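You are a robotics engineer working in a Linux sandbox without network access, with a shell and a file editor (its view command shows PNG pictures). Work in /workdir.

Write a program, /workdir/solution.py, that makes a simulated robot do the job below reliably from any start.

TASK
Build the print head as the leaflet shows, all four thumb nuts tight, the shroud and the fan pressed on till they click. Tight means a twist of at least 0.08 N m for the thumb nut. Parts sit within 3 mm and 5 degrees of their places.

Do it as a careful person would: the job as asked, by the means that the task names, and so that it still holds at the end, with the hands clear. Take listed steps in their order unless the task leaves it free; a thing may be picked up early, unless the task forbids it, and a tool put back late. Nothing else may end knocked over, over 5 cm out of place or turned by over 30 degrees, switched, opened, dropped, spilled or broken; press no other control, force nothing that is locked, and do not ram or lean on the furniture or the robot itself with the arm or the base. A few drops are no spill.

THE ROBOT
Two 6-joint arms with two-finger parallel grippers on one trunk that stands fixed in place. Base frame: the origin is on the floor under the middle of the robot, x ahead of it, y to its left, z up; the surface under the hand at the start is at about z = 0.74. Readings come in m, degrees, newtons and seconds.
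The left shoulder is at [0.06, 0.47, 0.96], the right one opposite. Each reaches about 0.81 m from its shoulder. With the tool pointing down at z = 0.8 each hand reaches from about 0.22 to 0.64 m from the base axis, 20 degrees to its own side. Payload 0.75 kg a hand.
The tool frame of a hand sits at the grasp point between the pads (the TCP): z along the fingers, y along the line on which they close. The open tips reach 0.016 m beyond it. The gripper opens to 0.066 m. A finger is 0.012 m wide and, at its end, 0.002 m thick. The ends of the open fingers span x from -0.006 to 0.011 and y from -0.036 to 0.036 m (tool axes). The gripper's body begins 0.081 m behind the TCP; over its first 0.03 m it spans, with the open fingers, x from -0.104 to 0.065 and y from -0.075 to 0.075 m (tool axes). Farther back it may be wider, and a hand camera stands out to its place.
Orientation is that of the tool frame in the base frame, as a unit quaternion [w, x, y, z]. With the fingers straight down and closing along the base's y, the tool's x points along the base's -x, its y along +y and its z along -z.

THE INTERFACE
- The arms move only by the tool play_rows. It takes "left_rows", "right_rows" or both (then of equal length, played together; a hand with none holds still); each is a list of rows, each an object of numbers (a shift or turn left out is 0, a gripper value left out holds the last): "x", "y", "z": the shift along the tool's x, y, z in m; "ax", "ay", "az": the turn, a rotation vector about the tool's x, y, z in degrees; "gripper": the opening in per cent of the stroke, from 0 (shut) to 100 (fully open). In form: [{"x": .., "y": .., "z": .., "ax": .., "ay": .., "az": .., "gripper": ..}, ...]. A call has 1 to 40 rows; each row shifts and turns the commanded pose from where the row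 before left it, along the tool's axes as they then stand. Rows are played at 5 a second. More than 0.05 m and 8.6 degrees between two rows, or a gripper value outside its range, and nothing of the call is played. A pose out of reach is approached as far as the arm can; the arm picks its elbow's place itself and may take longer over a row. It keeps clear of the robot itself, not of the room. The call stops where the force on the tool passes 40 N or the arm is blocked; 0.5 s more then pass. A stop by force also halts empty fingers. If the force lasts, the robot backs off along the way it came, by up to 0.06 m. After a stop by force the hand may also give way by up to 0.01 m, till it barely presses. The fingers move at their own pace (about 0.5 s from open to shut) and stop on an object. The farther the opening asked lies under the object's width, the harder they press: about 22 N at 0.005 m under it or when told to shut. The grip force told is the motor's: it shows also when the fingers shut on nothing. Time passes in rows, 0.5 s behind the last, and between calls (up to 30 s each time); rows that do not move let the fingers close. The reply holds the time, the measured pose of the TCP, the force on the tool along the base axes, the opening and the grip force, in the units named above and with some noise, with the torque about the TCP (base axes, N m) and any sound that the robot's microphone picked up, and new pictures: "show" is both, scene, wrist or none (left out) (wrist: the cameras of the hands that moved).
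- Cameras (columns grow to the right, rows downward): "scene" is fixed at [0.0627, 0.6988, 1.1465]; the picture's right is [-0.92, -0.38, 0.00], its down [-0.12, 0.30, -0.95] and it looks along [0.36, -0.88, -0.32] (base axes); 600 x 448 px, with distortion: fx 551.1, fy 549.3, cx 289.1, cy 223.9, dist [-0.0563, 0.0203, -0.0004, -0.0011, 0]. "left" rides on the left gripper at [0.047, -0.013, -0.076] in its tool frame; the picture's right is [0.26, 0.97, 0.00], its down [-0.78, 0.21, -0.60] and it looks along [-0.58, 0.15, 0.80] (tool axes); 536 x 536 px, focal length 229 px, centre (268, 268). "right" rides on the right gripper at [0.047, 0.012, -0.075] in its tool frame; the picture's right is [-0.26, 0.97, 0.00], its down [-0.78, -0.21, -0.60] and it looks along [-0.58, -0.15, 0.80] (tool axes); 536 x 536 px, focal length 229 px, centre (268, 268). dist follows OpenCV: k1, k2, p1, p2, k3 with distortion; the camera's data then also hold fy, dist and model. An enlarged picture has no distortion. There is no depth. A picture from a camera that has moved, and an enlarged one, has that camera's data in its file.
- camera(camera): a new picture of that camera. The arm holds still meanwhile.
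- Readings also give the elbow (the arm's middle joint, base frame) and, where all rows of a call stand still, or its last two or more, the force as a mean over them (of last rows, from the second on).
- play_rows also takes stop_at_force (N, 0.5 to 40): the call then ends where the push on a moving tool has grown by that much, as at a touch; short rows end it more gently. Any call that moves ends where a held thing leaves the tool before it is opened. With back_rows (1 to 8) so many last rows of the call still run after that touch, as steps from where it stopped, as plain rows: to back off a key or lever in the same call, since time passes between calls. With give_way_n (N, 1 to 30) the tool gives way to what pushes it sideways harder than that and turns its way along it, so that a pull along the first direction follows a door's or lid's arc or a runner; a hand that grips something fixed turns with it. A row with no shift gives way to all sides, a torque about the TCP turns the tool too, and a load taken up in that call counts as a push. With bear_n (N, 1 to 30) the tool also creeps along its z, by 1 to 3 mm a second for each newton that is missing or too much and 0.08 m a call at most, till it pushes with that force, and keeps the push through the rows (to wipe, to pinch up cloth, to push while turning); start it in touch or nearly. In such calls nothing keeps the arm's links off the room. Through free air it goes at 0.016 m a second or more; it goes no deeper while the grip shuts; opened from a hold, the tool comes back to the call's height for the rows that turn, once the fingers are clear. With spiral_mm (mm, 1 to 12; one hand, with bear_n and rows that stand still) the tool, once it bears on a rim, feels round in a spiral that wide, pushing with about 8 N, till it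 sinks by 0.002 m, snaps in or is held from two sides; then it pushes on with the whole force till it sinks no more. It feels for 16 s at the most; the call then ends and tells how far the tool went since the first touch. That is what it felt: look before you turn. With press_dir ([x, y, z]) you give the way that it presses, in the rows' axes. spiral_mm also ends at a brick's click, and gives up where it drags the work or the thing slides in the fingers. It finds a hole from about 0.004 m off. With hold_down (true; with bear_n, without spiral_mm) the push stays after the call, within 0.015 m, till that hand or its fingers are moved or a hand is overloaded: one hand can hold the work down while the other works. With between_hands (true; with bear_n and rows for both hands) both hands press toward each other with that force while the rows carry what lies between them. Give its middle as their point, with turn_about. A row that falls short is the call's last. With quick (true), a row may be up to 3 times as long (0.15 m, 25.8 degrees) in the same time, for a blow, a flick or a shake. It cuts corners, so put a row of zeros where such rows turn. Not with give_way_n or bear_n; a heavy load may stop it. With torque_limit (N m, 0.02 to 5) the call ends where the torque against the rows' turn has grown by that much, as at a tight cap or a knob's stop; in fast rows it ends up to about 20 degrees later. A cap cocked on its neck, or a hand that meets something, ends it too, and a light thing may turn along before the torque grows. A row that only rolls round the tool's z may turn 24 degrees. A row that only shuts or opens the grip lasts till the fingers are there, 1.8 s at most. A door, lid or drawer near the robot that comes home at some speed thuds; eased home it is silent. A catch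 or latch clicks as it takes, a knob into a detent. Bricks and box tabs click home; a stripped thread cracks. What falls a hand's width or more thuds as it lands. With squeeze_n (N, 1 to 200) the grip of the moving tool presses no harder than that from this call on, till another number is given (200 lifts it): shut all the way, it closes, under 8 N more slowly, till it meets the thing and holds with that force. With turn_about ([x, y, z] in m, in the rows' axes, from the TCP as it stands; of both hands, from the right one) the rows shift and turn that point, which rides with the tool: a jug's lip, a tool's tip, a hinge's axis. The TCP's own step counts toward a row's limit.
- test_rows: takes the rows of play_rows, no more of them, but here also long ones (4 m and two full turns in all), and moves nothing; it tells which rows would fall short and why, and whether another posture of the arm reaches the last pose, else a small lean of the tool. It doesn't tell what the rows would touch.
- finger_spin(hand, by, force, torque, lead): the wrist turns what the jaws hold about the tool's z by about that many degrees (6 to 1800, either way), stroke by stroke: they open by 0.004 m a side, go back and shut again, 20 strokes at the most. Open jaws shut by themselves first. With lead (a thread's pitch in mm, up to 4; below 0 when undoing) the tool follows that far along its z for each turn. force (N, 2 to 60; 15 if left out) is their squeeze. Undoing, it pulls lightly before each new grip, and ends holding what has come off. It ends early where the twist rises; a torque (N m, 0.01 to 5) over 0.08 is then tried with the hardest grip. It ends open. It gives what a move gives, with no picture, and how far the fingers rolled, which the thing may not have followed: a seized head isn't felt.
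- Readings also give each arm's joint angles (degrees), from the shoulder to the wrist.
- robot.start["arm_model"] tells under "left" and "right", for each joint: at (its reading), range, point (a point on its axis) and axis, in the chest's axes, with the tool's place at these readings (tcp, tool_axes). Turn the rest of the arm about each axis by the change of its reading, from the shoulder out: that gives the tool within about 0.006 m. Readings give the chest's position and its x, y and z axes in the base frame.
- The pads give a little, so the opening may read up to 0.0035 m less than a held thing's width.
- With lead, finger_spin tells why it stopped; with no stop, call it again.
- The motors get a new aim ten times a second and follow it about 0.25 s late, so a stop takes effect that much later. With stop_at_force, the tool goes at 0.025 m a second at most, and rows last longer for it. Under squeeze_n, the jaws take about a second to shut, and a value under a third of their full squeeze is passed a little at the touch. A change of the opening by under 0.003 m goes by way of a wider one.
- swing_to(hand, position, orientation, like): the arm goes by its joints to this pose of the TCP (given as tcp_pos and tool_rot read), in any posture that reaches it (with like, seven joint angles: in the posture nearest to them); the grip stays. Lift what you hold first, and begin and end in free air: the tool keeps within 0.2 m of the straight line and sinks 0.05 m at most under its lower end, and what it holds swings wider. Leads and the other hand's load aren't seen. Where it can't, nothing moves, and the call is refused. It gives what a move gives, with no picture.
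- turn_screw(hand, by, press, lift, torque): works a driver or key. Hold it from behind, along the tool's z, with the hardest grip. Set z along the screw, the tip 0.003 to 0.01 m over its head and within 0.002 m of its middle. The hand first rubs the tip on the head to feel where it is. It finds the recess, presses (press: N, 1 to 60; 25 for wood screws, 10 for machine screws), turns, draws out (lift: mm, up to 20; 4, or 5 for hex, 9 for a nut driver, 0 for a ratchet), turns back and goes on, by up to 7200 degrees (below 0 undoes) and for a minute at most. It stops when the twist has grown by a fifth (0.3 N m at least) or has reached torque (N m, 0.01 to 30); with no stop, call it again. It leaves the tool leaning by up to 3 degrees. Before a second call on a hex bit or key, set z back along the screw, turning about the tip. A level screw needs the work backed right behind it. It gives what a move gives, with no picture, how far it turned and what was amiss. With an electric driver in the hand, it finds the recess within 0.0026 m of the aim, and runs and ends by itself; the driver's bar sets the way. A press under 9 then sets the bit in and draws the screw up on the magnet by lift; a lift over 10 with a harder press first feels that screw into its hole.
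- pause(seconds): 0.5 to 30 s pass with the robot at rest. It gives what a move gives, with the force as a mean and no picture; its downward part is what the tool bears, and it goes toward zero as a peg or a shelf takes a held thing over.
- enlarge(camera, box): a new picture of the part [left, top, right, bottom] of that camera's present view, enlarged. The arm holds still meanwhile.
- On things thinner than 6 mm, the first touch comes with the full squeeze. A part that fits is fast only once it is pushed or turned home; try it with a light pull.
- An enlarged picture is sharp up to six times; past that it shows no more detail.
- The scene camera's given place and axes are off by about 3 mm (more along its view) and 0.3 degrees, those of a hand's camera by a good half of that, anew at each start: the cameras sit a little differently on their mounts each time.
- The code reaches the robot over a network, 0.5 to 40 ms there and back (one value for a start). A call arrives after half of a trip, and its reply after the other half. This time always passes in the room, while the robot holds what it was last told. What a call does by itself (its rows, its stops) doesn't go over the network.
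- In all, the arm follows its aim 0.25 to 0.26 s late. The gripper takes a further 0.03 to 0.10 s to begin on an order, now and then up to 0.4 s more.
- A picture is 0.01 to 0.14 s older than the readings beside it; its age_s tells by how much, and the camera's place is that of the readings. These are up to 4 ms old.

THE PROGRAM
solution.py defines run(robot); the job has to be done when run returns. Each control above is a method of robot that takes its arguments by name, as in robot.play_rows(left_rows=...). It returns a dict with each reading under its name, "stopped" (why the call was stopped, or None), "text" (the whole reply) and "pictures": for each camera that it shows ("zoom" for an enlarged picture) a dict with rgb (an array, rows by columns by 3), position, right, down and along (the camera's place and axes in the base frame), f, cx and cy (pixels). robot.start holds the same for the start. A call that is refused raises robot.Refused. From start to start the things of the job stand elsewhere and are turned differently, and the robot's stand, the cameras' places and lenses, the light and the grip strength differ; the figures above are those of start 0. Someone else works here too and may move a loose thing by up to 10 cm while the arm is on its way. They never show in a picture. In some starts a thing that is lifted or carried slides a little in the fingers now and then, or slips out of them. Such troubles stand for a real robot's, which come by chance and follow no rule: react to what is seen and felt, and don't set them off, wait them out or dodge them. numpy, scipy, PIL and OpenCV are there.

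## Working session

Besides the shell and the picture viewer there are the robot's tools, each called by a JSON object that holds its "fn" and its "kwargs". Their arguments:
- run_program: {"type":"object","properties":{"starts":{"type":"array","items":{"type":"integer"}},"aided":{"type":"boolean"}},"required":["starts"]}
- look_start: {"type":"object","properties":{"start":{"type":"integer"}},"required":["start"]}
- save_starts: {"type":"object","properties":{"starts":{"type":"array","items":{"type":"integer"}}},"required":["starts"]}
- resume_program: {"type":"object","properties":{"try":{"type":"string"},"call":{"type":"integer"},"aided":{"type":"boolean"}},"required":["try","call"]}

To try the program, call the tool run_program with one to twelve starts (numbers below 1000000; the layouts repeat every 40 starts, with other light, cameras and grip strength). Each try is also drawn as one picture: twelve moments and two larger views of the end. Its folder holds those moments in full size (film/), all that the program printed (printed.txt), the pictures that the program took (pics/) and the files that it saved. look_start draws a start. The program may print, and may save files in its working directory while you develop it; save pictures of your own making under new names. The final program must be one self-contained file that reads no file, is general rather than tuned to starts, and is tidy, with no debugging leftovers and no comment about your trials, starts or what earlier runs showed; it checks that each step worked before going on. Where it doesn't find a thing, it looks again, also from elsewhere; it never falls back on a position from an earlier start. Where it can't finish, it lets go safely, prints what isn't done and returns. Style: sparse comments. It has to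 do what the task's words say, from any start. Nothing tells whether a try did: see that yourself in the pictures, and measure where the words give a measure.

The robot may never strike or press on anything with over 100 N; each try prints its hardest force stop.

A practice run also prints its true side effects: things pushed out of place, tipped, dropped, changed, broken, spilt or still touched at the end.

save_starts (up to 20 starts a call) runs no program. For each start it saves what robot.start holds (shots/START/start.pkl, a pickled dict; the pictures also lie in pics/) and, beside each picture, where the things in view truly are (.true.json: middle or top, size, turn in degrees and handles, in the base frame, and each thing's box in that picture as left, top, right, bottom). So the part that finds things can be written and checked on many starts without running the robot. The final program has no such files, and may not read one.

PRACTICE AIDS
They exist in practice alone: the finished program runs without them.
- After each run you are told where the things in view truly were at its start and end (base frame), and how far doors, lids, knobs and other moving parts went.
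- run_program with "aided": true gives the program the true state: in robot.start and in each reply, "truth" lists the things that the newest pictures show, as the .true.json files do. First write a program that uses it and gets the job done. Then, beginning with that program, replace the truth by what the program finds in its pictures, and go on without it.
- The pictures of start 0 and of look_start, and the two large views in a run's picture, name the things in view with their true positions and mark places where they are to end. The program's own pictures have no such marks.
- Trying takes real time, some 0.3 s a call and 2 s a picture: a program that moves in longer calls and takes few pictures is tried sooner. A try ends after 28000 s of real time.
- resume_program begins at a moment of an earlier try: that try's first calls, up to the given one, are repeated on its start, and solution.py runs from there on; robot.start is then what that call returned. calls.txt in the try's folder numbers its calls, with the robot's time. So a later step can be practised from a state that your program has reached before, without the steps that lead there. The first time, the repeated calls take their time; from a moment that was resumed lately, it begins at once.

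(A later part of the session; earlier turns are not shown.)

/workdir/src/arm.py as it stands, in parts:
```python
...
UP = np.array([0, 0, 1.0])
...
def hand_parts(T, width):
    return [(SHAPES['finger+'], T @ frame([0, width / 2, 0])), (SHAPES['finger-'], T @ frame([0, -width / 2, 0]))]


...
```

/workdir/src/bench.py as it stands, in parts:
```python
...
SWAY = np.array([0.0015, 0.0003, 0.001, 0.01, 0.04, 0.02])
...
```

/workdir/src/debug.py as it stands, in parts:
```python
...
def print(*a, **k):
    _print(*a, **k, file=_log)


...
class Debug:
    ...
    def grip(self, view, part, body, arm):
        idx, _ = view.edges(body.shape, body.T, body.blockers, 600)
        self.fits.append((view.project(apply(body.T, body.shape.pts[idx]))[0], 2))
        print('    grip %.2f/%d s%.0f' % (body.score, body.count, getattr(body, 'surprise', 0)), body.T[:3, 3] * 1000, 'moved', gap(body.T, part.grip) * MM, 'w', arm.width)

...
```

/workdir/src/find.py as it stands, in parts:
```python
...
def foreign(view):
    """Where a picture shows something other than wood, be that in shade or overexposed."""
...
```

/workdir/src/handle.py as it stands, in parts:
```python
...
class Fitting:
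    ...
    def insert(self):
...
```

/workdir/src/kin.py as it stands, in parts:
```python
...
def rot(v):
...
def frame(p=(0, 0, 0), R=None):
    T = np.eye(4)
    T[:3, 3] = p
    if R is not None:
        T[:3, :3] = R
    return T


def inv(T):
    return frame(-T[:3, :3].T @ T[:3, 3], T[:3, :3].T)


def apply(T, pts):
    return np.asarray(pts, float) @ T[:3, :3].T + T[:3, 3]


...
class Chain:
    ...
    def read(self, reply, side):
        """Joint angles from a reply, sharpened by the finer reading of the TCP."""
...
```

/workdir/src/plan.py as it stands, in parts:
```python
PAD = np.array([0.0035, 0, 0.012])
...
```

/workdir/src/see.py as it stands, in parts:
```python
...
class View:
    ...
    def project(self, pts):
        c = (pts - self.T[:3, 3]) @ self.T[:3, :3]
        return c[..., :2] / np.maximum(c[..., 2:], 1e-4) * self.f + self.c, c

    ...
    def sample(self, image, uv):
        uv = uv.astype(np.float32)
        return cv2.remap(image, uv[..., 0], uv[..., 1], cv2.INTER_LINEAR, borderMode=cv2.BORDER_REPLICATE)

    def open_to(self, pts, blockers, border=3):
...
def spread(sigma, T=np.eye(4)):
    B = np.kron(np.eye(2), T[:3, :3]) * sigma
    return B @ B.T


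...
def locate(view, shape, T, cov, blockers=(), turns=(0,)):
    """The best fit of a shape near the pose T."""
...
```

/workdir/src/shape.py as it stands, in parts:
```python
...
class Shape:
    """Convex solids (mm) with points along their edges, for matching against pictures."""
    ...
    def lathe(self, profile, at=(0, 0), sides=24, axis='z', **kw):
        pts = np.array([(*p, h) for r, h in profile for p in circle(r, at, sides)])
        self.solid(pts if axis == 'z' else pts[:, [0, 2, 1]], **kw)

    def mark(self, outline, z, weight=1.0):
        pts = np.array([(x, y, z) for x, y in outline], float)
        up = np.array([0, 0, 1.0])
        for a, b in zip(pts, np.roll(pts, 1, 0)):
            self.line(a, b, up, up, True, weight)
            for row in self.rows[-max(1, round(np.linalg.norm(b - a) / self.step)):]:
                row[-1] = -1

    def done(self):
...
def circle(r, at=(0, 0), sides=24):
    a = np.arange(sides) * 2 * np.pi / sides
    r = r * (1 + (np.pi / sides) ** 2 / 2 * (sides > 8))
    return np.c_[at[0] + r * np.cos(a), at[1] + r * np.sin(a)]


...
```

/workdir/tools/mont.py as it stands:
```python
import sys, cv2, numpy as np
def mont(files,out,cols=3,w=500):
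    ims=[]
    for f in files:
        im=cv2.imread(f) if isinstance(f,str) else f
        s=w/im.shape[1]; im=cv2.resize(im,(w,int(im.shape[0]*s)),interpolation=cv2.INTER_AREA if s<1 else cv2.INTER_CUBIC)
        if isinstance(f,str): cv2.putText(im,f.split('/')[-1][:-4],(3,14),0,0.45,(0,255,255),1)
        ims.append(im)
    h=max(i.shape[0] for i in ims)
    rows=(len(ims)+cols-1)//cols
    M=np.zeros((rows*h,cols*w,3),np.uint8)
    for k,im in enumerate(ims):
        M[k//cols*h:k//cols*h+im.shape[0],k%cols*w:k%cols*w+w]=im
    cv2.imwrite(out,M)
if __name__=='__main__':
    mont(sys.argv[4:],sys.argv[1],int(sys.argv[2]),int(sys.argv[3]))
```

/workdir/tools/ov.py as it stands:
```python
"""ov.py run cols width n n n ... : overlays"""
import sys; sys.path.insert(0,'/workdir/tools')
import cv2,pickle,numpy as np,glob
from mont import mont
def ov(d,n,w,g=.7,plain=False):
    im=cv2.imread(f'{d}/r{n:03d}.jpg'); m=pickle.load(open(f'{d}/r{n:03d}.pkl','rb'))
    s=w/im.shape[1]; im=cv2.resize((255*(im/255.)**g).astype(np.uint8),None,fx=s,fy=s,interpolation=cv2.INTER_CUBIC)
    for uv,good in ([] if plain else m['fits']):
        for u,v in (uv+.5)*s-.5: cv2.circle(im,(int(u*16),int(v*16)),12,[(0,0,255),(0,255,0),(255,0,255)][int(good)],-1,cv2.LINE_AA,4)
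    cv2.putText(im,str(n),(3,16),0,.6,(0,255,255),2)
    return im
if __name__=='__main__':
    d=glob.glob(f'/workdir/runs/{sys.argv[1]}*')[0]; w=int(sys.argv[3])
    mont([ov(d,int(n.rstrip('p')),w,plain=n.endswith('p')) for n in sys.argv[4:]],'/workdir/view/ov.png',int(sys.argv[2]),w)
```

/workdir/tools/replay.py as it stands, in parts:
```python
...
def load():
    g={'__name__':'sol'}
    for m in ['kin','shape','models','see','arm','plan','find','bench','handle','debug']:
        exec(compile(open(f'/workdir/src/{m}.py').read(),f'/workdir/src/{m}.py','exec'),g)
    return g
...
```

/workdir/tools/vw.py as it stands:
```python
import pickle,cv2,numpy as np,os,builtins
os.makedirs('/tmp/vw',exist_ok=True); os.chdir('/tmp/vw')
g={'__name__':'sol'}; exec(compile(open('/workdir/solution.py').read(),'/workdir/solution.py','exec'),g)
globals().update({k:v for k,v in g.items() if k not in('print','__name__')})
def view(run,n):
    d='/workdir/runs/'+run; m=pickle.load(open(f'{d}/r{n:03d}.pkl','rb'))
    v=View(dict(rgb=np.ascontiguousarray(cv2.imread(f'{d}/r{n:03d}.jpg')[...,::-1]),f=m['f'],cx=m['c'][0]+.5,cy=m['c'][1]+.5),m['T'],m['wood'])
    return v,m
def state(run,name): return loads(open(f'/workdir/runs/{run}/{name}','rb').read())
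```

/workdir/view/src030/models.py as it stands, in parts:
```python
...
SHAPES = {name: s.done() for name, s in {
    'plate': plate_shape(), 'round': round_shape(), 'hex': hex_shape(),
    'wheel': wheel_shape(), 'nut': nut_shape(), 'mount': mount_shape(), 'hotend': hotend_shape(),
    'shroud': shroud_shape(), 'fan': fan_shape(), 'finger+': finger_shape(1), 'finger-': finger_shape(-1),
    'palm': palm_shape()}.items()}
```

```bash
cd /workdir; cat > tools/nutfit.py <<'EOF'
import sys,glob,re; sys.path.insert(0,'/workdir/tools')
from vw import *
np.set_printoptions(precision=2,suppress=True,linewidth=200)
def mk(k,h=10):
    s=Shape(2); s.lathe([(9.62*k,0),(9.62*k,h)],weight=0.6); s.mark(circle(4.255*k),h,1.5); return s.done()
shapes=[mk(1),mk(.992),mk(.988)]
rows=[]
for f in sorted(glob.glob('/workdir/runs/03[5-9]_start*/log.txt')):
    L=open(f).read().split('\n'); run=f.split('/')[-2]
    for i,l in enumerate(L):
        if l.startswith('    off') and L[i-1].startswith('   pic'):
            n=int(L[i-1].split()[1]); m=pickle.load(open(f[:-7]+'r%03d.pkl'%n,'rb'))
            if not m['held'] or m['held'][0]!='nut': continue
            e=np.array([float(x) for x in re.findall(r'-?\d+\.?\d*',l)])
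            v,m=view(run,n); H=m['T']@inv(m['eye']); grip=m['held'][1]; place=(H@grip)[:3,3]-e[:3]/1000
            v.T=m['eye']; fingers=[(s,F,.0006) for s,F in hand_parts(np.eye(4),m['width'])]
            lever=np.eye(6); lever[:3,3:]=np.cross(np.eye(3),grip[:3,3]-PAD).T
            out=[]
            for sh in shapes:
                b=locate(v,sh,grip,lever@spread(SWAY)@lever.T,fingers); N=H@b.T
                ray=apply(N,UP*.008)-m['T'][:3,3]; ray/=np.linalg.norm(ray); away=ray*[1,1,0]/np.hypot(*ray[:2]); side=np.cross(UP,away)
                d=(N[:3,3]-place)*1000; t=(apply(N,UP*.008)-place-UP*.014)*1000
                out+= [d@away,d@side,d[2],np.linalg.norm(np.cross(t,ray)),b.score]
            rows.append((out,run,i))
a=np.array([r[0] for r in rows]); print(np.percentile(a,[0,2,5,25,50,75,95,98,100],axis=0))
for r in sorted(rows,key=lambda r:-r[0][8])[:14]: print(np.array(r[0]),*r[1:])
import collections
by=collections.defaultdict(list)
for r in rows: by[r[1]].append(round(r[0][5],2))
for k in by: print(k,np.array(by[k]))
EOF
python3 tools/nutfit.py
```

```text
[[-3.43 -2.07  3.68  0.01  0.73 -3.72 -2.07  4.27  0.01  0.73 -3.86 -2.07  4.58  0.01  0.73]
 [-2.04 -0.95  3.97  0.03  0.74 -2.34 -0.95  4.52  0.04  0.74 -2.49 -0.95  4.8   0.04  0.74]
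 [-0.77 -0.48  4.13  0.07  0.76 -1.05 -0.48  4.69  0.07  0.75 -1.18 -0.49  4.98  0.07  0.76]
 [ 0.16 -0.15  4.47  0.18  0.78 -0.1  -0.16  5.04  0.18  0.78 -0.24 -0.16  5.33  0.18  0.77]
 [ 0.53  0.02  4.94  0.25  0.81  0.25  0.01  5.46  0.25  0.81  0.1   0.02  5.74  0.25  0.8 ]
 [ 0.89  0.13  5.36  0.38  0.84  0.6   0.13  5.88  0.38  0.84  0.44  0.13  6.14  0.38  0.83]
 [ 1.2   0.26  6.06  1.45  0.89  0.91  0.26  6.62  1.45  0.89  0.77  0.26  6.9   1.45  0.89]
 [ 1.3   0.32  6.26  1.96  0.91  1.    0.31  6.79  1.96  0.9   0.85  0.31  7.06  1.96  0.9 ]
 [ 1.39  0.47  6.89  2.92  0.91  1.07  0.48  7.44  2.92  0.91  0.91  0.48  7.69  2.92  0.91]]
[-2.09 -1.82  6.46  2.92  0.77 -2.38 -1.81  7.01  2.92  0.77 -2.54 -1.81  7.29  2.92  0.76] 036_start47 504
[-3.43 -0.59  6.89  2.51  0.85 -3.72 -0.6   7.44  2.51  0.86 -3.86 -0.6   7.69  2.52  0.86] 036_start50 662
[-0.77 -2.07  6.26  2.1   0.78 -1.02 -2.07  6.77  2.1   0.79 -1.15 -2.07  7.03  2.09  0.78] 037_start48 911
[-2.15 -0.18  6.05  1.84  0.87 -2.43 -0.18  6.62  1.84  0.86 -2.57 -0.19  6.9   1.84  0.86] 037_start58 756
[-1.99 -0.05  5.81  1.73  0.83 -2.3  -0.05  6.4   1.73  0.81 -2.45 -0.05  6.69  1.74  0.8 ] 036_start43 461
[-0.78 -1.33  5.99  1.46  0.77 -1.06 -1.34  6.56  1.47  0.77 -1.19 -1.33  6.83  1.47  0.77] 036_start51 778
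[-1.06 -0.15  5.41  1.46  0.76 -1.35 -0.16  5.99  1.46  0.77 -1.5  -0.16  6.28  1.46  0.76] 038_start24 574
[-0.24  0.17  3.92  1.43  0.81 -0.52  0.16  4.46  1.43  0.8  -0.66  0.16  4.73  1.43  0.8 ] 037_start43 486
[-1.19 -0.08  6.22  0.91  0.77 -1.5  -0.08  6.81  0.91  0.76 -1.65 -0.08  7.09  0.92  0.76] 038_start24 489
[ 0.06 -0.27  4.74  0.62  0.82 -0.24 -0.27  5.3   0.62  0.8  -0.38 -0.27  5.58  0.62  0.8 ] 037_start56 664
[-0.32  0.08  5.17  0.61  0.87 -0.59  0.07  5.69  0.61  0.87 -0.73  0.06  5.95  0.61  0.87] 038_start22 509
[ 0.27  0.32  4.55  0.57  0.81 -0.01  0.31  5.11  0.57  0.82 -0.14  0.3   5.39  0.57  0.8 ] 037_start58 771
[ 0.92 -0.52  4.12  0.55  0.78  0.63 -0.52  4.71  0.55  0.77  0.49 -0.52  4.99  0.55  0.77] 036_start51 638
[ 0.68 -0.46  4.82  0.53  0.79  0.38 -0.46  5.41  0.53  0.78  0.23 -0.46  5.7   0.53  0.78] 037_start8 662
036_start19 [-0.15  0.29  0.57 -0.5 ]
036_start40 [ 0.16  0.63  0.87 -0.06]
036_start42 [0.6  0.46 0.76 0.52]
036_start43 [-2.3   0.49  0.01  0.4 ]
036_start44 [-0.64  0.09  0.91  0.04]
036_start45 [-0.71  0.27  0.48 -0.01]
036_start46 [0.91 0.67 0.6  0.6 ]
036_start47 [-2.38  0.56  0.79  0.02 -0.47]
036_start50 [-0.1  -3.72 -0.14 -0.56 -0.07]
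036_start51 [ 0.63  0.66 -1.06 -0.2 ]
036_start8 [-0.   0.6]
037_start41 [-0.07  0.43  0.69  0.66]
037_start43 [-0.52  0.43 -0.18  0.55]
037_start48 [ 0.05  0.61  0.77 -1.02]
037_start49 [0.76 0.84 0.09 0.3 ]
037_start52 [ 1.04 -0.24  0.52  0.61]
037_start53 [-0.02  0.19  0.22  0.97]
037_start54 [ 0.51 -0.08  0.47 -0.08]
037_start55 [ 1.07 -0.1 ]
037_start56 [ 0.15  0.47  0.1  -0.24]
037_start57 [-0.02 -0.38 -0.47  0.11]
037_start58 [ 0.25 -0.13  0.79 -2.43 -0.01]
037_start8 [-0.31  0.61  0.38  0.74]
038_start20 [0.49 0.31 0.56 0.84]
038_start21 [ 0.04  1.02  0.67 -0.09]
038_start22 [ 0.86 -0.59  0.32  0.75]
038_start23 [-0.27 -0.25  0.93  0.17]
038_start24 [-1.5  -1.35  0.93  0.56]
038_start26 [ 0.45 -0.4   0.24  0.57]
038_start29 [ 0.24 -0.61 -0.27  0.59]
038_start83 [0.27 0.42 0.22 0.47]
038_start98 [ 0.28 -0.5   0.11  0.08]
```

```bash
cd /workdir; grep -n -E 'found round|gather|forget|== pick round|Trying' runs/038_start23/log.txt | cut -c1-150 | head -50; python3 tools/ov.py 038_start23 4 380 91 94 97 117
```

```text
44:  found round [299.41 151.15] 0 0.57 1.00
49:  found round [574.43 304.31] 0 0.63 1.00
60:  found round [686.05 171.98] -0 0.63 0.75
67:  found round [683.87 225.15] 0 0.58 0.88
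91:  found round [667.28 205.34] -0 0.48 0.88
96:  found round [651.56 173.24] -0 0.59 0.62
99:  found round [667.85 153.21] -0 0.54 0.75
180:== pick round [571.67 292.81] left tilt 20 0 width 0.012 clock 75
212:== pick round [648.74 173.22] left tilt -20 0 width 0.012 clock 111
215:Trying again: the round is not where it was.
217:== pick round [664.63 153.49] left tilt -30 0 width 0.012 clock 124
220:Trying again: the round is not where it was.
236:  gather ['round']
246:  found round [691.51 186.07] -0 0.54 0.75
261:  gather ['round']
263:== pick round [691.14 185.53] left tilt 38 0 width 0.012 clock 142
266:Trying again: the round is not where it was.
284:  gather ['round']
302:  gather ['round']
310:  gather ['round']
316:  gather ['round']
322:  gather ['round']
336:  gather ['round']
342:  gather ['round']
356:  gather ['round']
360:  found round [297.46 149.03] -0 0.54 1.00
363:  gather ['round']
365:== pick round [297.31 148.88] left tilt 0 0 width 0.012 clock 174
```

View /workdir/view/ov.png

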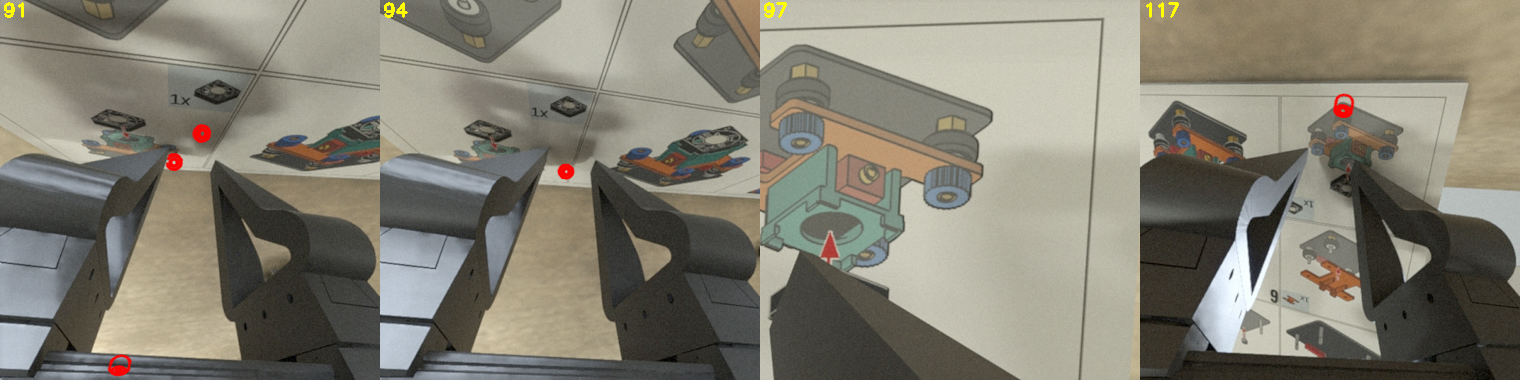

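```bash
cd /workdir; cat > tools/ring.py <<'EOF'
import sys,glob,re; sys.path.insert(0,'/workdir/tools')
from vw import *
np.set_printoptions(precision=2,suppress=True,linewidth=200)
rows=[]
for f in sorted(glob.glob('/workdir/runs/03[3-9]_start*/log.txt')):
    L=open(f).read().split('\n'); run=f.split('/')[-2]
    for i,l in enumerate(L):
        m=re.match(r'  found (\w+) \[\s*(\S+)\s+(\S+?)\s*\] (\S+) (\S+) (\S+)',l)
        if m and L[i-1].startswith('   pic'):
            n=int(L[i-1].split()[1]); kind=m[1]; at=np.array([float(m[2]),float(m[3]),740])/1000
            try: v,_=view(run,n)
            except Exception: continue
            r=np.linalg.norm(SHAPES[kind].corners[:,:2],axis=1).max()
            ring=np.array([at+[(r+d)*np.cos(a),(r+d)*np.sin(a),0] for d in(.005,.01) for a in np.arange(24)*np.pi/12])
            T=frame(at,rot([0,0,np.radians(float(m[4]))]))
            ring=ring[v.open_to(ring,[(SHAPES[kind],T,.002)])]
            if not len(ring): continue
            uv=v.project(ring)[0][None]; rgb=v.sample(v.rgb,uv)[0].astype(float); R,G,B=(v.sample(v.norm,uv)[0]+.03).T
            lr,lb=np.log(R/G),np.log(B/G)
            wood=(np.abs(lr)<.11)&(np.abs(lb)<.16)
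            rows.append((kind,run,n,at[:2],float(m[5]),float(m[6]),wood.mean(),np.median(lr),np.median(lb),np.median(rgb,0),(1-v.sample(foreign(v).astype(np.float32),uv)[0]).mean()))
pickle.dump(rows,open('/workdir/view/ring.pkl','wb')); print(len(rows))
for r in sorted(rows,key=lambda r:r[6])[:45]: print(*[np.round(x,2) if not isinstance(x,(str,int)) else x for x in r])
print('far or poor')
for r in rows:
    if r[6]>.6 and (r[3][0]>.66 or r[5]<.8): print(*[np.round(x,2) if not isinstance(x,(str,int)) else x for x in r])
EOF
python3 tools/ring.py
```

```text
660
round 038_start20 154 [0.61 0.38] 0.57 0.62 0.08 -0.1 0.19 [223.5 189.5 161. ] 0.05
hotend 037_start58 378 [0.28 0.23] 0.72 0.94 0.58 -0.0 0.04 [126. 107.  85.] 0.55
hotend 037_start58 426 [0.28 0.23] 0.72 0.94 0.58 -0.0 0.03 [112.  97.  77.] 0.57
hotend 037_start58 474 [0.28 0.23] 0.72 0.94 0.58 0.0 0.07 [124. 104.  83.] 0.51
hotend 037_start58 522 [0.28 0.23] 0.72 0.94 0.58 0.0 0.01 [126. 108.  77.] 0.51
hotend 037_start58 570 [0.28 0.23] 0.72 0.94 0.58 0.01 0.0 [136. 109.  74.] 0.47
hotend 037_start58 329 [0.28 0.23] 0.71 1.0 0.63 0.0 0.06 [115. 100.  81.] 0.59
hotend 037_start58 617 [0.28 0.23] 0.73 1.0 0.63 -0.0 0.01 [130. 105.  72.] 0.47
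hotend 037_start55 360 [ 0.46 -0.18] 0.39 0.61 0.65 0.05 -0.06 [118.5  95.5  66.5] 0.65
hex 036_start42 103 [ 0.3  -0.13] 0.82 1.0 0.66 -0.01 0.01 [148.  140.  108.5] 0.66
fan 036_start46 4 [ 0.56 -0.  ] 0.89 0.96 0.68 0.0 -0.02 [163. 140. 100.] 0.68
plate 037_start54 2 [0.49 0.05] 0.57 1.0 0.71 0.0 -0.02 [143. 132. 101.] 0.72
round 038_start23 25 [0.69 0.17] 0.63 0.75 0.72 -0.08 0.11 [133.  114.5  90.5] 0.72
plate 037_start49 2 [0.51 0.01] 0.73 1.0 0.73 0.01 -0.01 [159. 122.  81.] 0.56
round 038_start23 42 [0.65 0.17] 0.59 0.62 0.74 -0.07 0.1 [92. 90. 78.] 0.75
shroud 037_start58 34 [ 0.53 -0.13] 0.8 1.0 0.74 0.02 -0.05 [155. 137.  99.] 0.58
shroud 038_start98 34 [ 0.53 -0.13] 0.82 1.0 0.74 0.0 -0.01 [129. 110.  78.] 0.55
round 038_start23 40 [0.67 0.21] 0.48 0.88 0.74 -0.07 0.1 [135. 111.  82.] 0.69
plate 036_start51 2 [0.59 0.  ] 0.8 1.0 0.75 -0.01 0.02 [134.  116.   90.5] 0.66
wheel 038_start25 14 [ 0.61 -0.04] 0.91 0.92 0.75 0.01 -0.03 [163. 138. 107.] 0.74
round 038_start23 28 [0.68 0.23] 0.58 0.88 0.76 -0.07 0.1 [165.5 122.5  87.5] 0.63
round 038_start23 43 [0.67 0.15] 0.54 0.75 0.76 -0.07 0.1 [125.  107.   90.5] 0.71
wheel 037_start48 92 [ 0.62 -0.21] 0.92 1.0 0.79 0.05 -0.15 [146.5 118.   83. ] 1.0
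round 038_start23 108 [0.69 0.19] 0.54 0.75 0.79 -0.08 0.1 [90.  89.5 78. ] 0.76
plate 038_start29 2 [0.47 0.07] 0.64 1.0 0.79 -0.0 -0.0 [186.5 171.5 134.5] 0.83
plate 036_start19 3 [0.46 0.1 ] 0.78 1.0 0.8 0.0 -0.0 [183. 161. 123.] 0.67
fan 038_start29 308 [ 0.48 -0.21] 0.93 0.96 0.8 0.04 -0.05 [135. 118.  90.] 0.78
mount 037_start55 2 [0.45 0.11] 0.9 1.0 0.83 0.01 -0.01 [189.5 165.  125. ] 0.87
nut 037_start48 85 [ 0.52 -0.28] 0.95 1.0 0.83 0.06 -0.15 [158. 126.  88.] 1.0
plate 036_start45 4 [0.17 0.14] 0.44 1.0 0.86 0.01 0.0 [104.   93.5  77. ] 0.64
plate 037_start58 2 [0.46 0.11] 0.83 1.0 0.87 0.01 -0.02 [206. 183. 139.] 0.87
plate 038_start98 2 [0.46 0.11] 0.81 1.0 0.87 0.01 -0.0 [167. 143. 105.] 0.87
wheel 037_start49 67 [ 0.67 -0.24] 0.88 0.62 0.87 0.07 -0.14 [93. 75. 50.] 1.0
plate 038_start25 3 [0.44 0.05] 0.82 1.0 0.87 0.01 -0.02 [203. 175. 137.] 0.83
mount 038_start98 3 [0.4  0.32] 0.91 1.0 0.87 0.01 0.01 [195. 167. 124.] 0.87
shroud 037_start48 83 [ 0.46 -0.06] 0.81 1.0 0.88 0.03 -0.13 [181. 148. 106.] 1.0
mount 036_start44 2 [0.53 0.26] 0.92 1.0 0.89 0.01 -0.02 [208.5 173.  128.5] 0.76
mount 036_start45 2 [0.44 0.18] 0.9 1.0 0.89 0.02 -0.02 [143.5 120.5  87. ] 0.89
fan 036_start42 364 [ 0.49 -0.24] 0.88 0.88 0.89 0.03 -0.04 [142. 122.  86.] 0.89
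hotend 037_start55 432 [ 0.46 -0.18] 0.47 0.72 0.9 0.05 -0.05 [121.   97.5  69.5] 0.9
shroud 036_start45 70 [ 0.53 -0.2 ] 0.85 1.0 0.9 0.02 -0.03 [119. 100.  72.] 0.71
wheel 037_start48 8 [0.36 0.12] 0.91 1.0 0.9 0.06 -0.11 [183.  152.  107.5] 1.0
plate 038_start27 2 [0.48 0.05] 0.58 1.0 0.91 0.04 -0.04 [201.  160.5 115. ] 0.77
plate 038_start28 2 [0.53 0.07] 0.63 1.0 0.91 0.02 -0.04 [182. 152. 111.] 0.91
mount 037_start54 34 [0.54 0.33] 0.84 1.0 0.91 0.01 -0.02 [171.  157.  121.5] 0.85
far or poor
wheel 036_start19 85 [ 0.67 -0.26] 0.94 1.0 1.0 0.03 -0.05 [138. 115.  84.] 1.0
wheel 036_start56 52 [ 0.66 -0.23] 0.92 0.94 1.0 0.05 -0.06 [91. 73. 50.] 1.0
wheel 037_start49 67 [ 0.67 -0.24] 0.88 0.62 0.87 0.07 -0.14 [93. 75. 50.] 1.0
hotend 037_start55 360 [ 0.46 -0.18] 0.39 0.61 0.65 0.05 -0.06 [118.5  95.5  66.5] 0.65
hotend 037_start55 432 [ 0.46 -0.18] 0.47 0.72 0.9 0.05 -0.05 [121.   97.5  69.5] 0.9
hex 037_start58 22 [0.67 0.15] 0.78 1.0 1.0 0.02 -0.02 [180. 159. 121.] 1.0
wheel 038_start20 43 [ 0.21 -0.17] 0.91 0.75 1.0 0.04 -0.06 [75.5 64.5 47. ] 1.0
round 038_start23 25 [0.69 0.17] 0.63 0.75 0.72 -0.08 0.11 [133.  114.5  90.5] 0.72
round 038_start23 28 [0.68 0.23] 0.58 0.88 0.76 -0.07 0.1 [165.5 122.5  87.5] 0.63
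round 038_start23 40 [0.67 0.21] 0.48 0.88 0.74 -0.07 0.1 [135. 111.  82.] 0.69
round 038_start23 42 [0.65 0.17] 0.59 0.62 0.74 -0.07 0.1 [92. 90. 78.] 0.75
round 038_start23 43 [0.67 0.15] 0.54 0.75 0.76 -0.07 0.1 [125.  107.   90.5] 0.71
round 038_start23 108 [0.69 0.19] 0.54 0.75 0.79 -0.08 0.1 [90.  89.5 78. ] 0.76
hex 038_start29 23 [0.61 0.17] 0.82 0.62 1.0 -0.01 0.04 [197.  184.5 154. ] 1.0
hex 038_start98 24 [0.67 0.15] 0.85 1.0 1.0 0.02 -0.02 [139. 119.  86.] 1.0
```

```bash
cd /workdir; n=$(grep -n '== pick hotend' runs/038_start98/log.txt | tail -1 | cut -d: -f1); sed -n "$n,\$p" runs/038_start98/log.txt | grep -v settle | cut -c1-170 | head -60; grep -h rests runs/038_start*/log.txt | awk '{split($2,a,"/"); if (a[1]<0.55 || $5>2.0 || substr($3,2)<0.7) print}' | head -30
```

```text
== pick hotend [332.94 199.27] left tilt 0 0 width 0.022 clock 870
   pic 228 (call 727, 877 s) hotend 0.69/229 s1 [0.1, -1.0, 0.6]; fan 0.75/69 s0 [-0.0, -0.7, -0.5] +0/0
   pic 229 (call 729, 878 s) hotend 0.67/221 s1 [-0.2, -0.2, 0.4]; fan 0.83/77 s1 [0.2, -0.6, -0.7] +0/0
    closed 0.021 [-0.76  0.2  -0.78  0.16  0.16 -0.04]
   pic 230 (call 735, 886 s) plate 0.77/400 s2 [-0.1, 1.2, 0.7] +0/0
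    grip 0.62/200 s1 [ 5.88  0.28 29.12] moved [-0.44  0.24  0.35  0.17 -1.36  0.19] w 0.021
   pic 231 (call 736, 886 s) plate 0.72/172 s1 [0.1, 0.1, -0.1] +0/0
   pic 232 (call 738, 887 s) plate 0.78/400 s2 [-0.1, 0.1, 0.6] +0/0
    off [-0.52  0.55  1.27  0.31 -0.02  0.22] press -0.5 [-7.13 11.79  1.11]
   pic 233 (call 749, 899 s) plate 0.76/385 s1 [0.3, -0.2, 0.2] +0/0
    grip 0.57/200 s0 [ 5.63  0.34 28.87] moved [-0.25  0.05 -0.25 -0.19 -1.14  0.03] w 0.021
   pic 234 (call 750, 899 s) plate 0.75/98 s4 [0.3, -0.1, -0.1] +0/0
    off [ 0.13 -0.6   0.03  0.74 -0.94 -0.07] press 5.4 [ 2.55 -4.89  8.63]
    bear 8 press 8.6 [ 5.  -7.8 12.3]
   pic 235 (call 759, 909 s) plate 0.72/400 s1 [-0.0, 0.2, 0.6] +0/0
    rests 0.59/198 c0.89 above 3.7 [ 0.06 -0.45  1.19  3.81 -2.01 -0.  ]
   pic 236 (call 760, 909 s) plate 0.59/400 s2 [-0.0, -0.1, 0.3] +0/0
   pic 237 (call 769, 919 s) plate 0.74/400 s1 [-0.2, 0.3, 0.1] +0/0
    grip 0.56/212 s4 [ 6.02  0.33 30.44] moved [ 0.83 -0.39  0.34  0.44 -3.16  0.2 ] w 0.021
   pic 238 (call 770, 919 s) plate 0.68/171 s7 [-0.2, 0.2, -0.3] +0/0
   pic 239 (call 775, 924 s) plate 0.74/400 s1 [-0.2, -0.1, 0.3] +0/0
    off [-0.69  0.65  2.1   0.38  0.12  0.01] press -0.0 [-5.92  8.31  1.86]
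   pic 240 (call 778, 927 s) plate 0.76/382 s1 [-0.0, 0.3, 0.1] +0/0
    grip 0.54/208 s3 [ 5.67  0.21 29.62] moved [-0.34 -0.11 -0.81 -0.41 -1.95  0.08] w 0.021
   pic 241 (call 779, 927 s) plate 0.73/124 s5 [0.2, -0.2, -0.2] +0/0
    off [ 0.   -1.01  0.8   1.29 -1.21 -0.33] press 5.1 [ 4.42 -6.91  8.56]
    bear 8 press 7.6 [ 1.4 -2.9 10.7]
   pic 242 (call 788, 936 s) plate 0.68/400 s1 [0.3, 0.1, 0.6] +0/0
    rests 0.64/203 c0.89 above 3.0 [ 0.18 -0.59  0.68  3.28 -2.19 -0.21]
   pic 243 (call 789, 936 s) plate 0.57/400 s1 [-0.1, -0.0, -0.1] +0/0
   pic 244 (call 796, 944 s) plate 0.75/400 s5 [-0.7, 1.1, 0.2] +0/0
    grip 0.47/220 s6 [ 6.51  0.53 33.62] moved [ 1.62 -0.49  1.82  0.72  0.46 -0.08] w 0.021
   pic 245 (call 797, 944 s) plate 0.71/199 s7 [-0.3, 0.2, -0.1] +0/0
   pic 246 (call 801, 948 s) plate 0.70/400 s1 [0.0, -0.2, 0.2] +0/0
    off [ 0.57 -0.37  7.4  -0.19 -0.5   0.06] press 5.3 [-1.98  3.91  7.6 ]
   pic 247 (call 806, 953 s) plate 0.71/400 s5 [1.2, -1.7, -0.1] +0/0
    grip 0.49/218 s3 [ 6.04  0.53 35.2 ] moved [-0.47 -0.    1.58 -0.02  0.56 -0.62] w 0.021
   pic 248 (call 807, 953 s) plate 0.69/164 s8 [0.3, -0.2, -0.1] +0/0
    off [ 0.23 -0.19  4.5  -0.98 -0.18  1.2 ] press 6.6 [-8.2  10.62  8.04]
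    bear 8 press 7.0 [-1.7  3.2  9.4]
   pic 249 (call 816, 963 s) plate 0.69/400 s1 [0.6, -0.3, 0.7] +0/0
    rests 0.63/197 c0.89 above 3.6 [ 0.07 -0.29  1.25  3.29 -2.27 -0.84]
   pic 250 (call 817, 963 s) plate 0.59/400 s1 [-0.0, -0.1, -0.1] +0/0
== pick shroud [ 524.61 -131.17] right tilt 10 0 width 0.046 clock 963
   pic 251 (call 820, 971 s) shroud 0.73/212 s0 [-0.9, -0.2, -0.2] +0/0
   pic 252 (call 824, 974 s) shroud 0.71/212 s1 [-0.5, 0.2, -0.2] +0/0
    closed 0.0448 [-1.2  -1.34 -0.07  0.03  0.37 -0.07]
   pic 253 (call 830, 984 s) plate 0.65/400 s2 [-0.8, -1.0, 0.7]; fan 0.75/220 s1 [2.5, 1.0, -1.1] +0/0
    grip 0.77/206 s2 [ 7.98  0.06 34.16] moved [-0.23  0.12 -1.25 -0.36 -0.02 -0.06] w 0.0448
   pic 254 (call 831, 984 s) plate 0.62/113 s1 [0.1, 0.0, -0.3] +0/0
   pic 255 (call 834, 987 s) plate 0.64/400 s1 [-0.2, -0.0, 0.5]; fan 0.75/220 s1 [2.0, 1.2, -1.0] +0/0
    off [ 0.61  0.89  6.25  0.2  -0.17 -0.08] press 0.7 [0.63 2.08 3.69]
   pic 256 (call 838, 991 s) plate 0.71/400 s2 [0.2, 0.4, 0.4]; fan 0.73/220 s1 [2.0, 1.1, -0.9] +0/0
    grip 0.75/206 s0 [ 7.95  0.01 34.16] moved [-0.03 -0.05  0.    0.1  -0.02 -0.01] w 0.0448
   pic 257 (call 839, 991 s) plate 0.54/76 s1 [0.1, 0.1, 0.2] +0/0
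    off [ 0.44  0.18  3.62  0.29 -0.28  0.01] press 0.3 [0.89 2.23 3.31]
  HEARD 844 snap
    bear 10 press 9.9 [ 0.2 -0.3 12.7]
    CLICKS 1
   pic 258 (call 848, 1001 s) plate 0.68/400 s0 [-0.1, -0.0, 0.1]; fan 0.72/220 s2 [2.3, 1.1, -2.1] +0/0
    rests 0.11/69 c0.00 above 0.7 [ 0.13 -0.07  4.95 -0.03  0.16  0.  ]
    rests 0.47/86 c0.00 above 0.3 [ 0.27  0.12  0.28  0.08  0.23 -0.02]
    rests 0.47/85 c0.00 above 0.4 [0.05 0.11 0.38 0.21 0.49 0.04]
    rests 0.48/87 c0.00 above 0.7 [-0.08 -0.15  0.67 -0.66  0.18  0.04]
    rests 0.46/88 c0.00 above 0.8 [ 0.07 -0.04  0.68  0.73  0.95  0.01]
    rests 0.46/87 c0.00 above 0.7 [ 0.2   0.05  0.58 -0.68  0.23 -0.01]
    rests 0.45/85 c0.00 above 0.4 [ 0.15  0.13  0.33  0.67  0.83 -0.02]
    rests 0.69/199 c0.89 above 2.5 [ 0.44  0.28  0.64 -3.11  0.13 -0.12]
    rests 0.59/198 c0.89 above 3.7 [ 0.06 -0.45  1.19  3.81 -2.01 -0.  ]
    rests 0.64/203 c0.89 above 3.0 [ 0.18 -0.59  0.68  3.28 -2.19 -0.21]
    rests 0.63/197 c0.89 above 3.6 [ 0.07 -0.29  1.25  3.29 -2.27 -0.84]
```

```bash
cd /workdir; grep -h -B2 'TRUE hotend .*0\.7[89]' runs/03[3-7]_start*/log.txt | grep -E 'rests|TRUE' | paste - - | cut -c1-200 | sed 's/mine.*//' | head -50; grep -E -h 'rests [0-9.]+/(1[5-9]|2[0-2])[0-9] c0.(89|94|8|7)' runs/038_start*/log.txt; python3 tools/ov.py 038_start98 2 536 236 243
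```

```text
    rests 0.62/169 c1.00 above 1.0 [ 0.29  0.16  0.22  1.38 -0.29  0.06]	    TRUE hotend [0.398, 0.226, 0.784] yaw -42.0 tilt 0 [0.773, 0.795] 
    rests 0.64/209 c0.94 above 1.7 [ 0.3   0.11  0.67 -0.63 -1.63 -0.16]	    TRUE hotend [0.333, -0.028, 0.784] yaw -134.0 tilt 0 [0.773, 0.795] 
    rests 0.68/179 c0.94 above 0.6 [ 0.2   0.4  -0.27  1.12 -0.87 -0.06]	    TRUE hotend [0.401, -0.262, 0.784] yaw -33.0 tilt 0 [0.773, 0.795] 
    rests 0.44/174 c0.86 above 7.8 [-2.44 -0.53 -0.27 -7.1  12.14 -0.53]	    TRUE hotend [0.394, 0.202, 0.788] yaw 123.0 tilt 15 [0.769, 0.807] 
    rests 0.63/158 c1.00 above 0.7 [-0.11 -0.28  0.21  0.1   1.01  0.06]	    TRUE hotend [0.394, 0.203, 0.784] yaw 123.0 tilt 0 [0.773, 0.795] 
    rests 0.49/164 c0.88 above -0.0 [-0.12  0.32 -0.21  0.3  -0.17  0.07]	    TRUE hotend [0.3, 0.0, 0.784] yaw 147.0 tilt 0 [0.773, 0.795] 
    rests 0.58/163 c1.00 above 1.0 [-0.64  0.19  0.43  0.97  0.42  0.13]	    TRUE hotend [0.33, -0.02, 0.784] yaw 46.0 tilt 0 [0.773, 0.795] 
    rests 0.63/171 c0.94 above 0.6 [ 0.37 -0.34 -0.14 -1.04  0.97 -0.1 ]	    TRUE hotend [0.346, -0.02, 0.784] yaw 108.0 tilt 0 [0.773, 0.795] 
    rests 0.59/175 c0.94 above 0.7 [ 0.19  0.24  0.22 -0.7   0.36 -0.47]	    TRUE hotend [0.305, -0.005, 0.784] yaw 178.0 tilt 0 [0.773, 0.795] 
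    rests 0.55/193 c0.89 above 3.8 [ 0.59  0.62  0.95  1.28 -4.74  0.65]	    TRUE hotend [0.372, -0.157, 0.784] yaw -64.0 tilt 0 [0.773, 0.795] 
    rests 0.61/172 c0.94 above 2.7 [ 0.97  0.2  -0.06  1.43 -4.42  0.43]	    TRUE hotend [0.372, -0.158, 0.784] yaw -64.0 tilt 0 [0.773, 0.795] 
    rests 0.63/162 c0.94 above 0.1 [ 0.32  0.16 -0.39  0.76 -0.24 -0.03]	    TRUE hotend [0.361, -0.214, 0.784] yaw -6.0 tilt 0 [0.773, 0.795] 
    rests 0.62/173 c1.00 above 11.7 [-2.77 -0.59  3.64 -2.29 13.91 -0.19]	    TRUE hotend [0.349, -0.024, 0.788] yaw 99.0 tilt 15 [0.768, 0.807] 
    rests 0.62/159 c0.93 above 0.9 [-0.54  0.02  0.48  0.46  0.67 -0.59]	    TRUE hotend [0.348, -0.023, 0.784] yaw 98.0 tilt 0 [0.773, 0.795] 
    rests 0.71/181 c1.00 above 0.8 [ 0.53 -1.21  0.15  1.09 -0.09  0.34]	    TRUE hotend [0.449, 0.197, 0.784] yaw -176.0 tilt 0 [0.773, 0.795] 
    rests 0.62/155 c1.00 above 0.6 [ 0.99  0.44 -0.1   0.29 -1.05  0.01]	    TRUE hotend [0.348, -0.007, 0.784] yaw -66.0 tilt 0 [0.773, 0.795] 
    rests 0.54/190 c1.00 above 0.3 [ 0.05  0.23  0.03  0.39  0.27 -0.12]	    TRUE hotend [0.336, 0.028, 0.784] yaw 24.0 tilt 0 [0.773, 0.795] 
    rests 0.68/183 c0.94 above 1.1 [ 0.41 -0.32  0.17  0.16 -1.52 -0.32]	    TRUE hotend [0.377, 0.002, 0.784] yaw -82.0 tilt 0 [0.773, 0.795] 
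    rests 0.64/189 c0.94 above 0.3 [-0.29  0.75  0.21  0.03  0.61 -0.16]	    TRUE hotend [0.306, 0.034, 0.784] yaw 175.0 tilt 0 [0.773, 0.795] 
    rests 0.56/165 c1.00 above 11.6 [-2.51  0.82  3.56  1.93 14.02  0.72]	    TRUE hotend [0.392, -0.153, 0.788] yaw 82.0 tilt 15 [0.769, 0.807] 
    rests 0.60/150 c0.88 above 2.4 [-0.71 -0.07  2.15 -0.1   0.4  -0.08]	    TRUE hotend [0.391, -0.155, 0.784] yaw 82.0 tilt 0 [0.773, 0.795] 
    rests 0.57/151 c1.00 above 1.6 [-0.26 -0.87  1.52  0.19  0.09  0.07]	    TRUE hotend [0.346, -0.02, 0.784] yaw 162.0 tilt 0 [0.773, 0.795] 
    rests 0.84/152 c0.83 above 0.2 [-0.19 -0.1  -0.07 -0.28  0.47  0.21]
    rests 0.69/199 c0.89 above 2.5 [ 0.44  0.28  0.64 -3.11  0.13 -0.12]
    rests 0.59/198 c0.89 above 3.7 [ 0.06 -0.45  1.19  3.81 -2.01 -0.  ]
    rests 0.64/203 c0.89 above 3.0 [ 0.18 -0.59  0.68  3.28 -2.19 -0.21]
    rests 0.63/197 c0.89 above 3.6 [ 0.07 -0.29  1.25  3.29 -2.27 -0.84]
```

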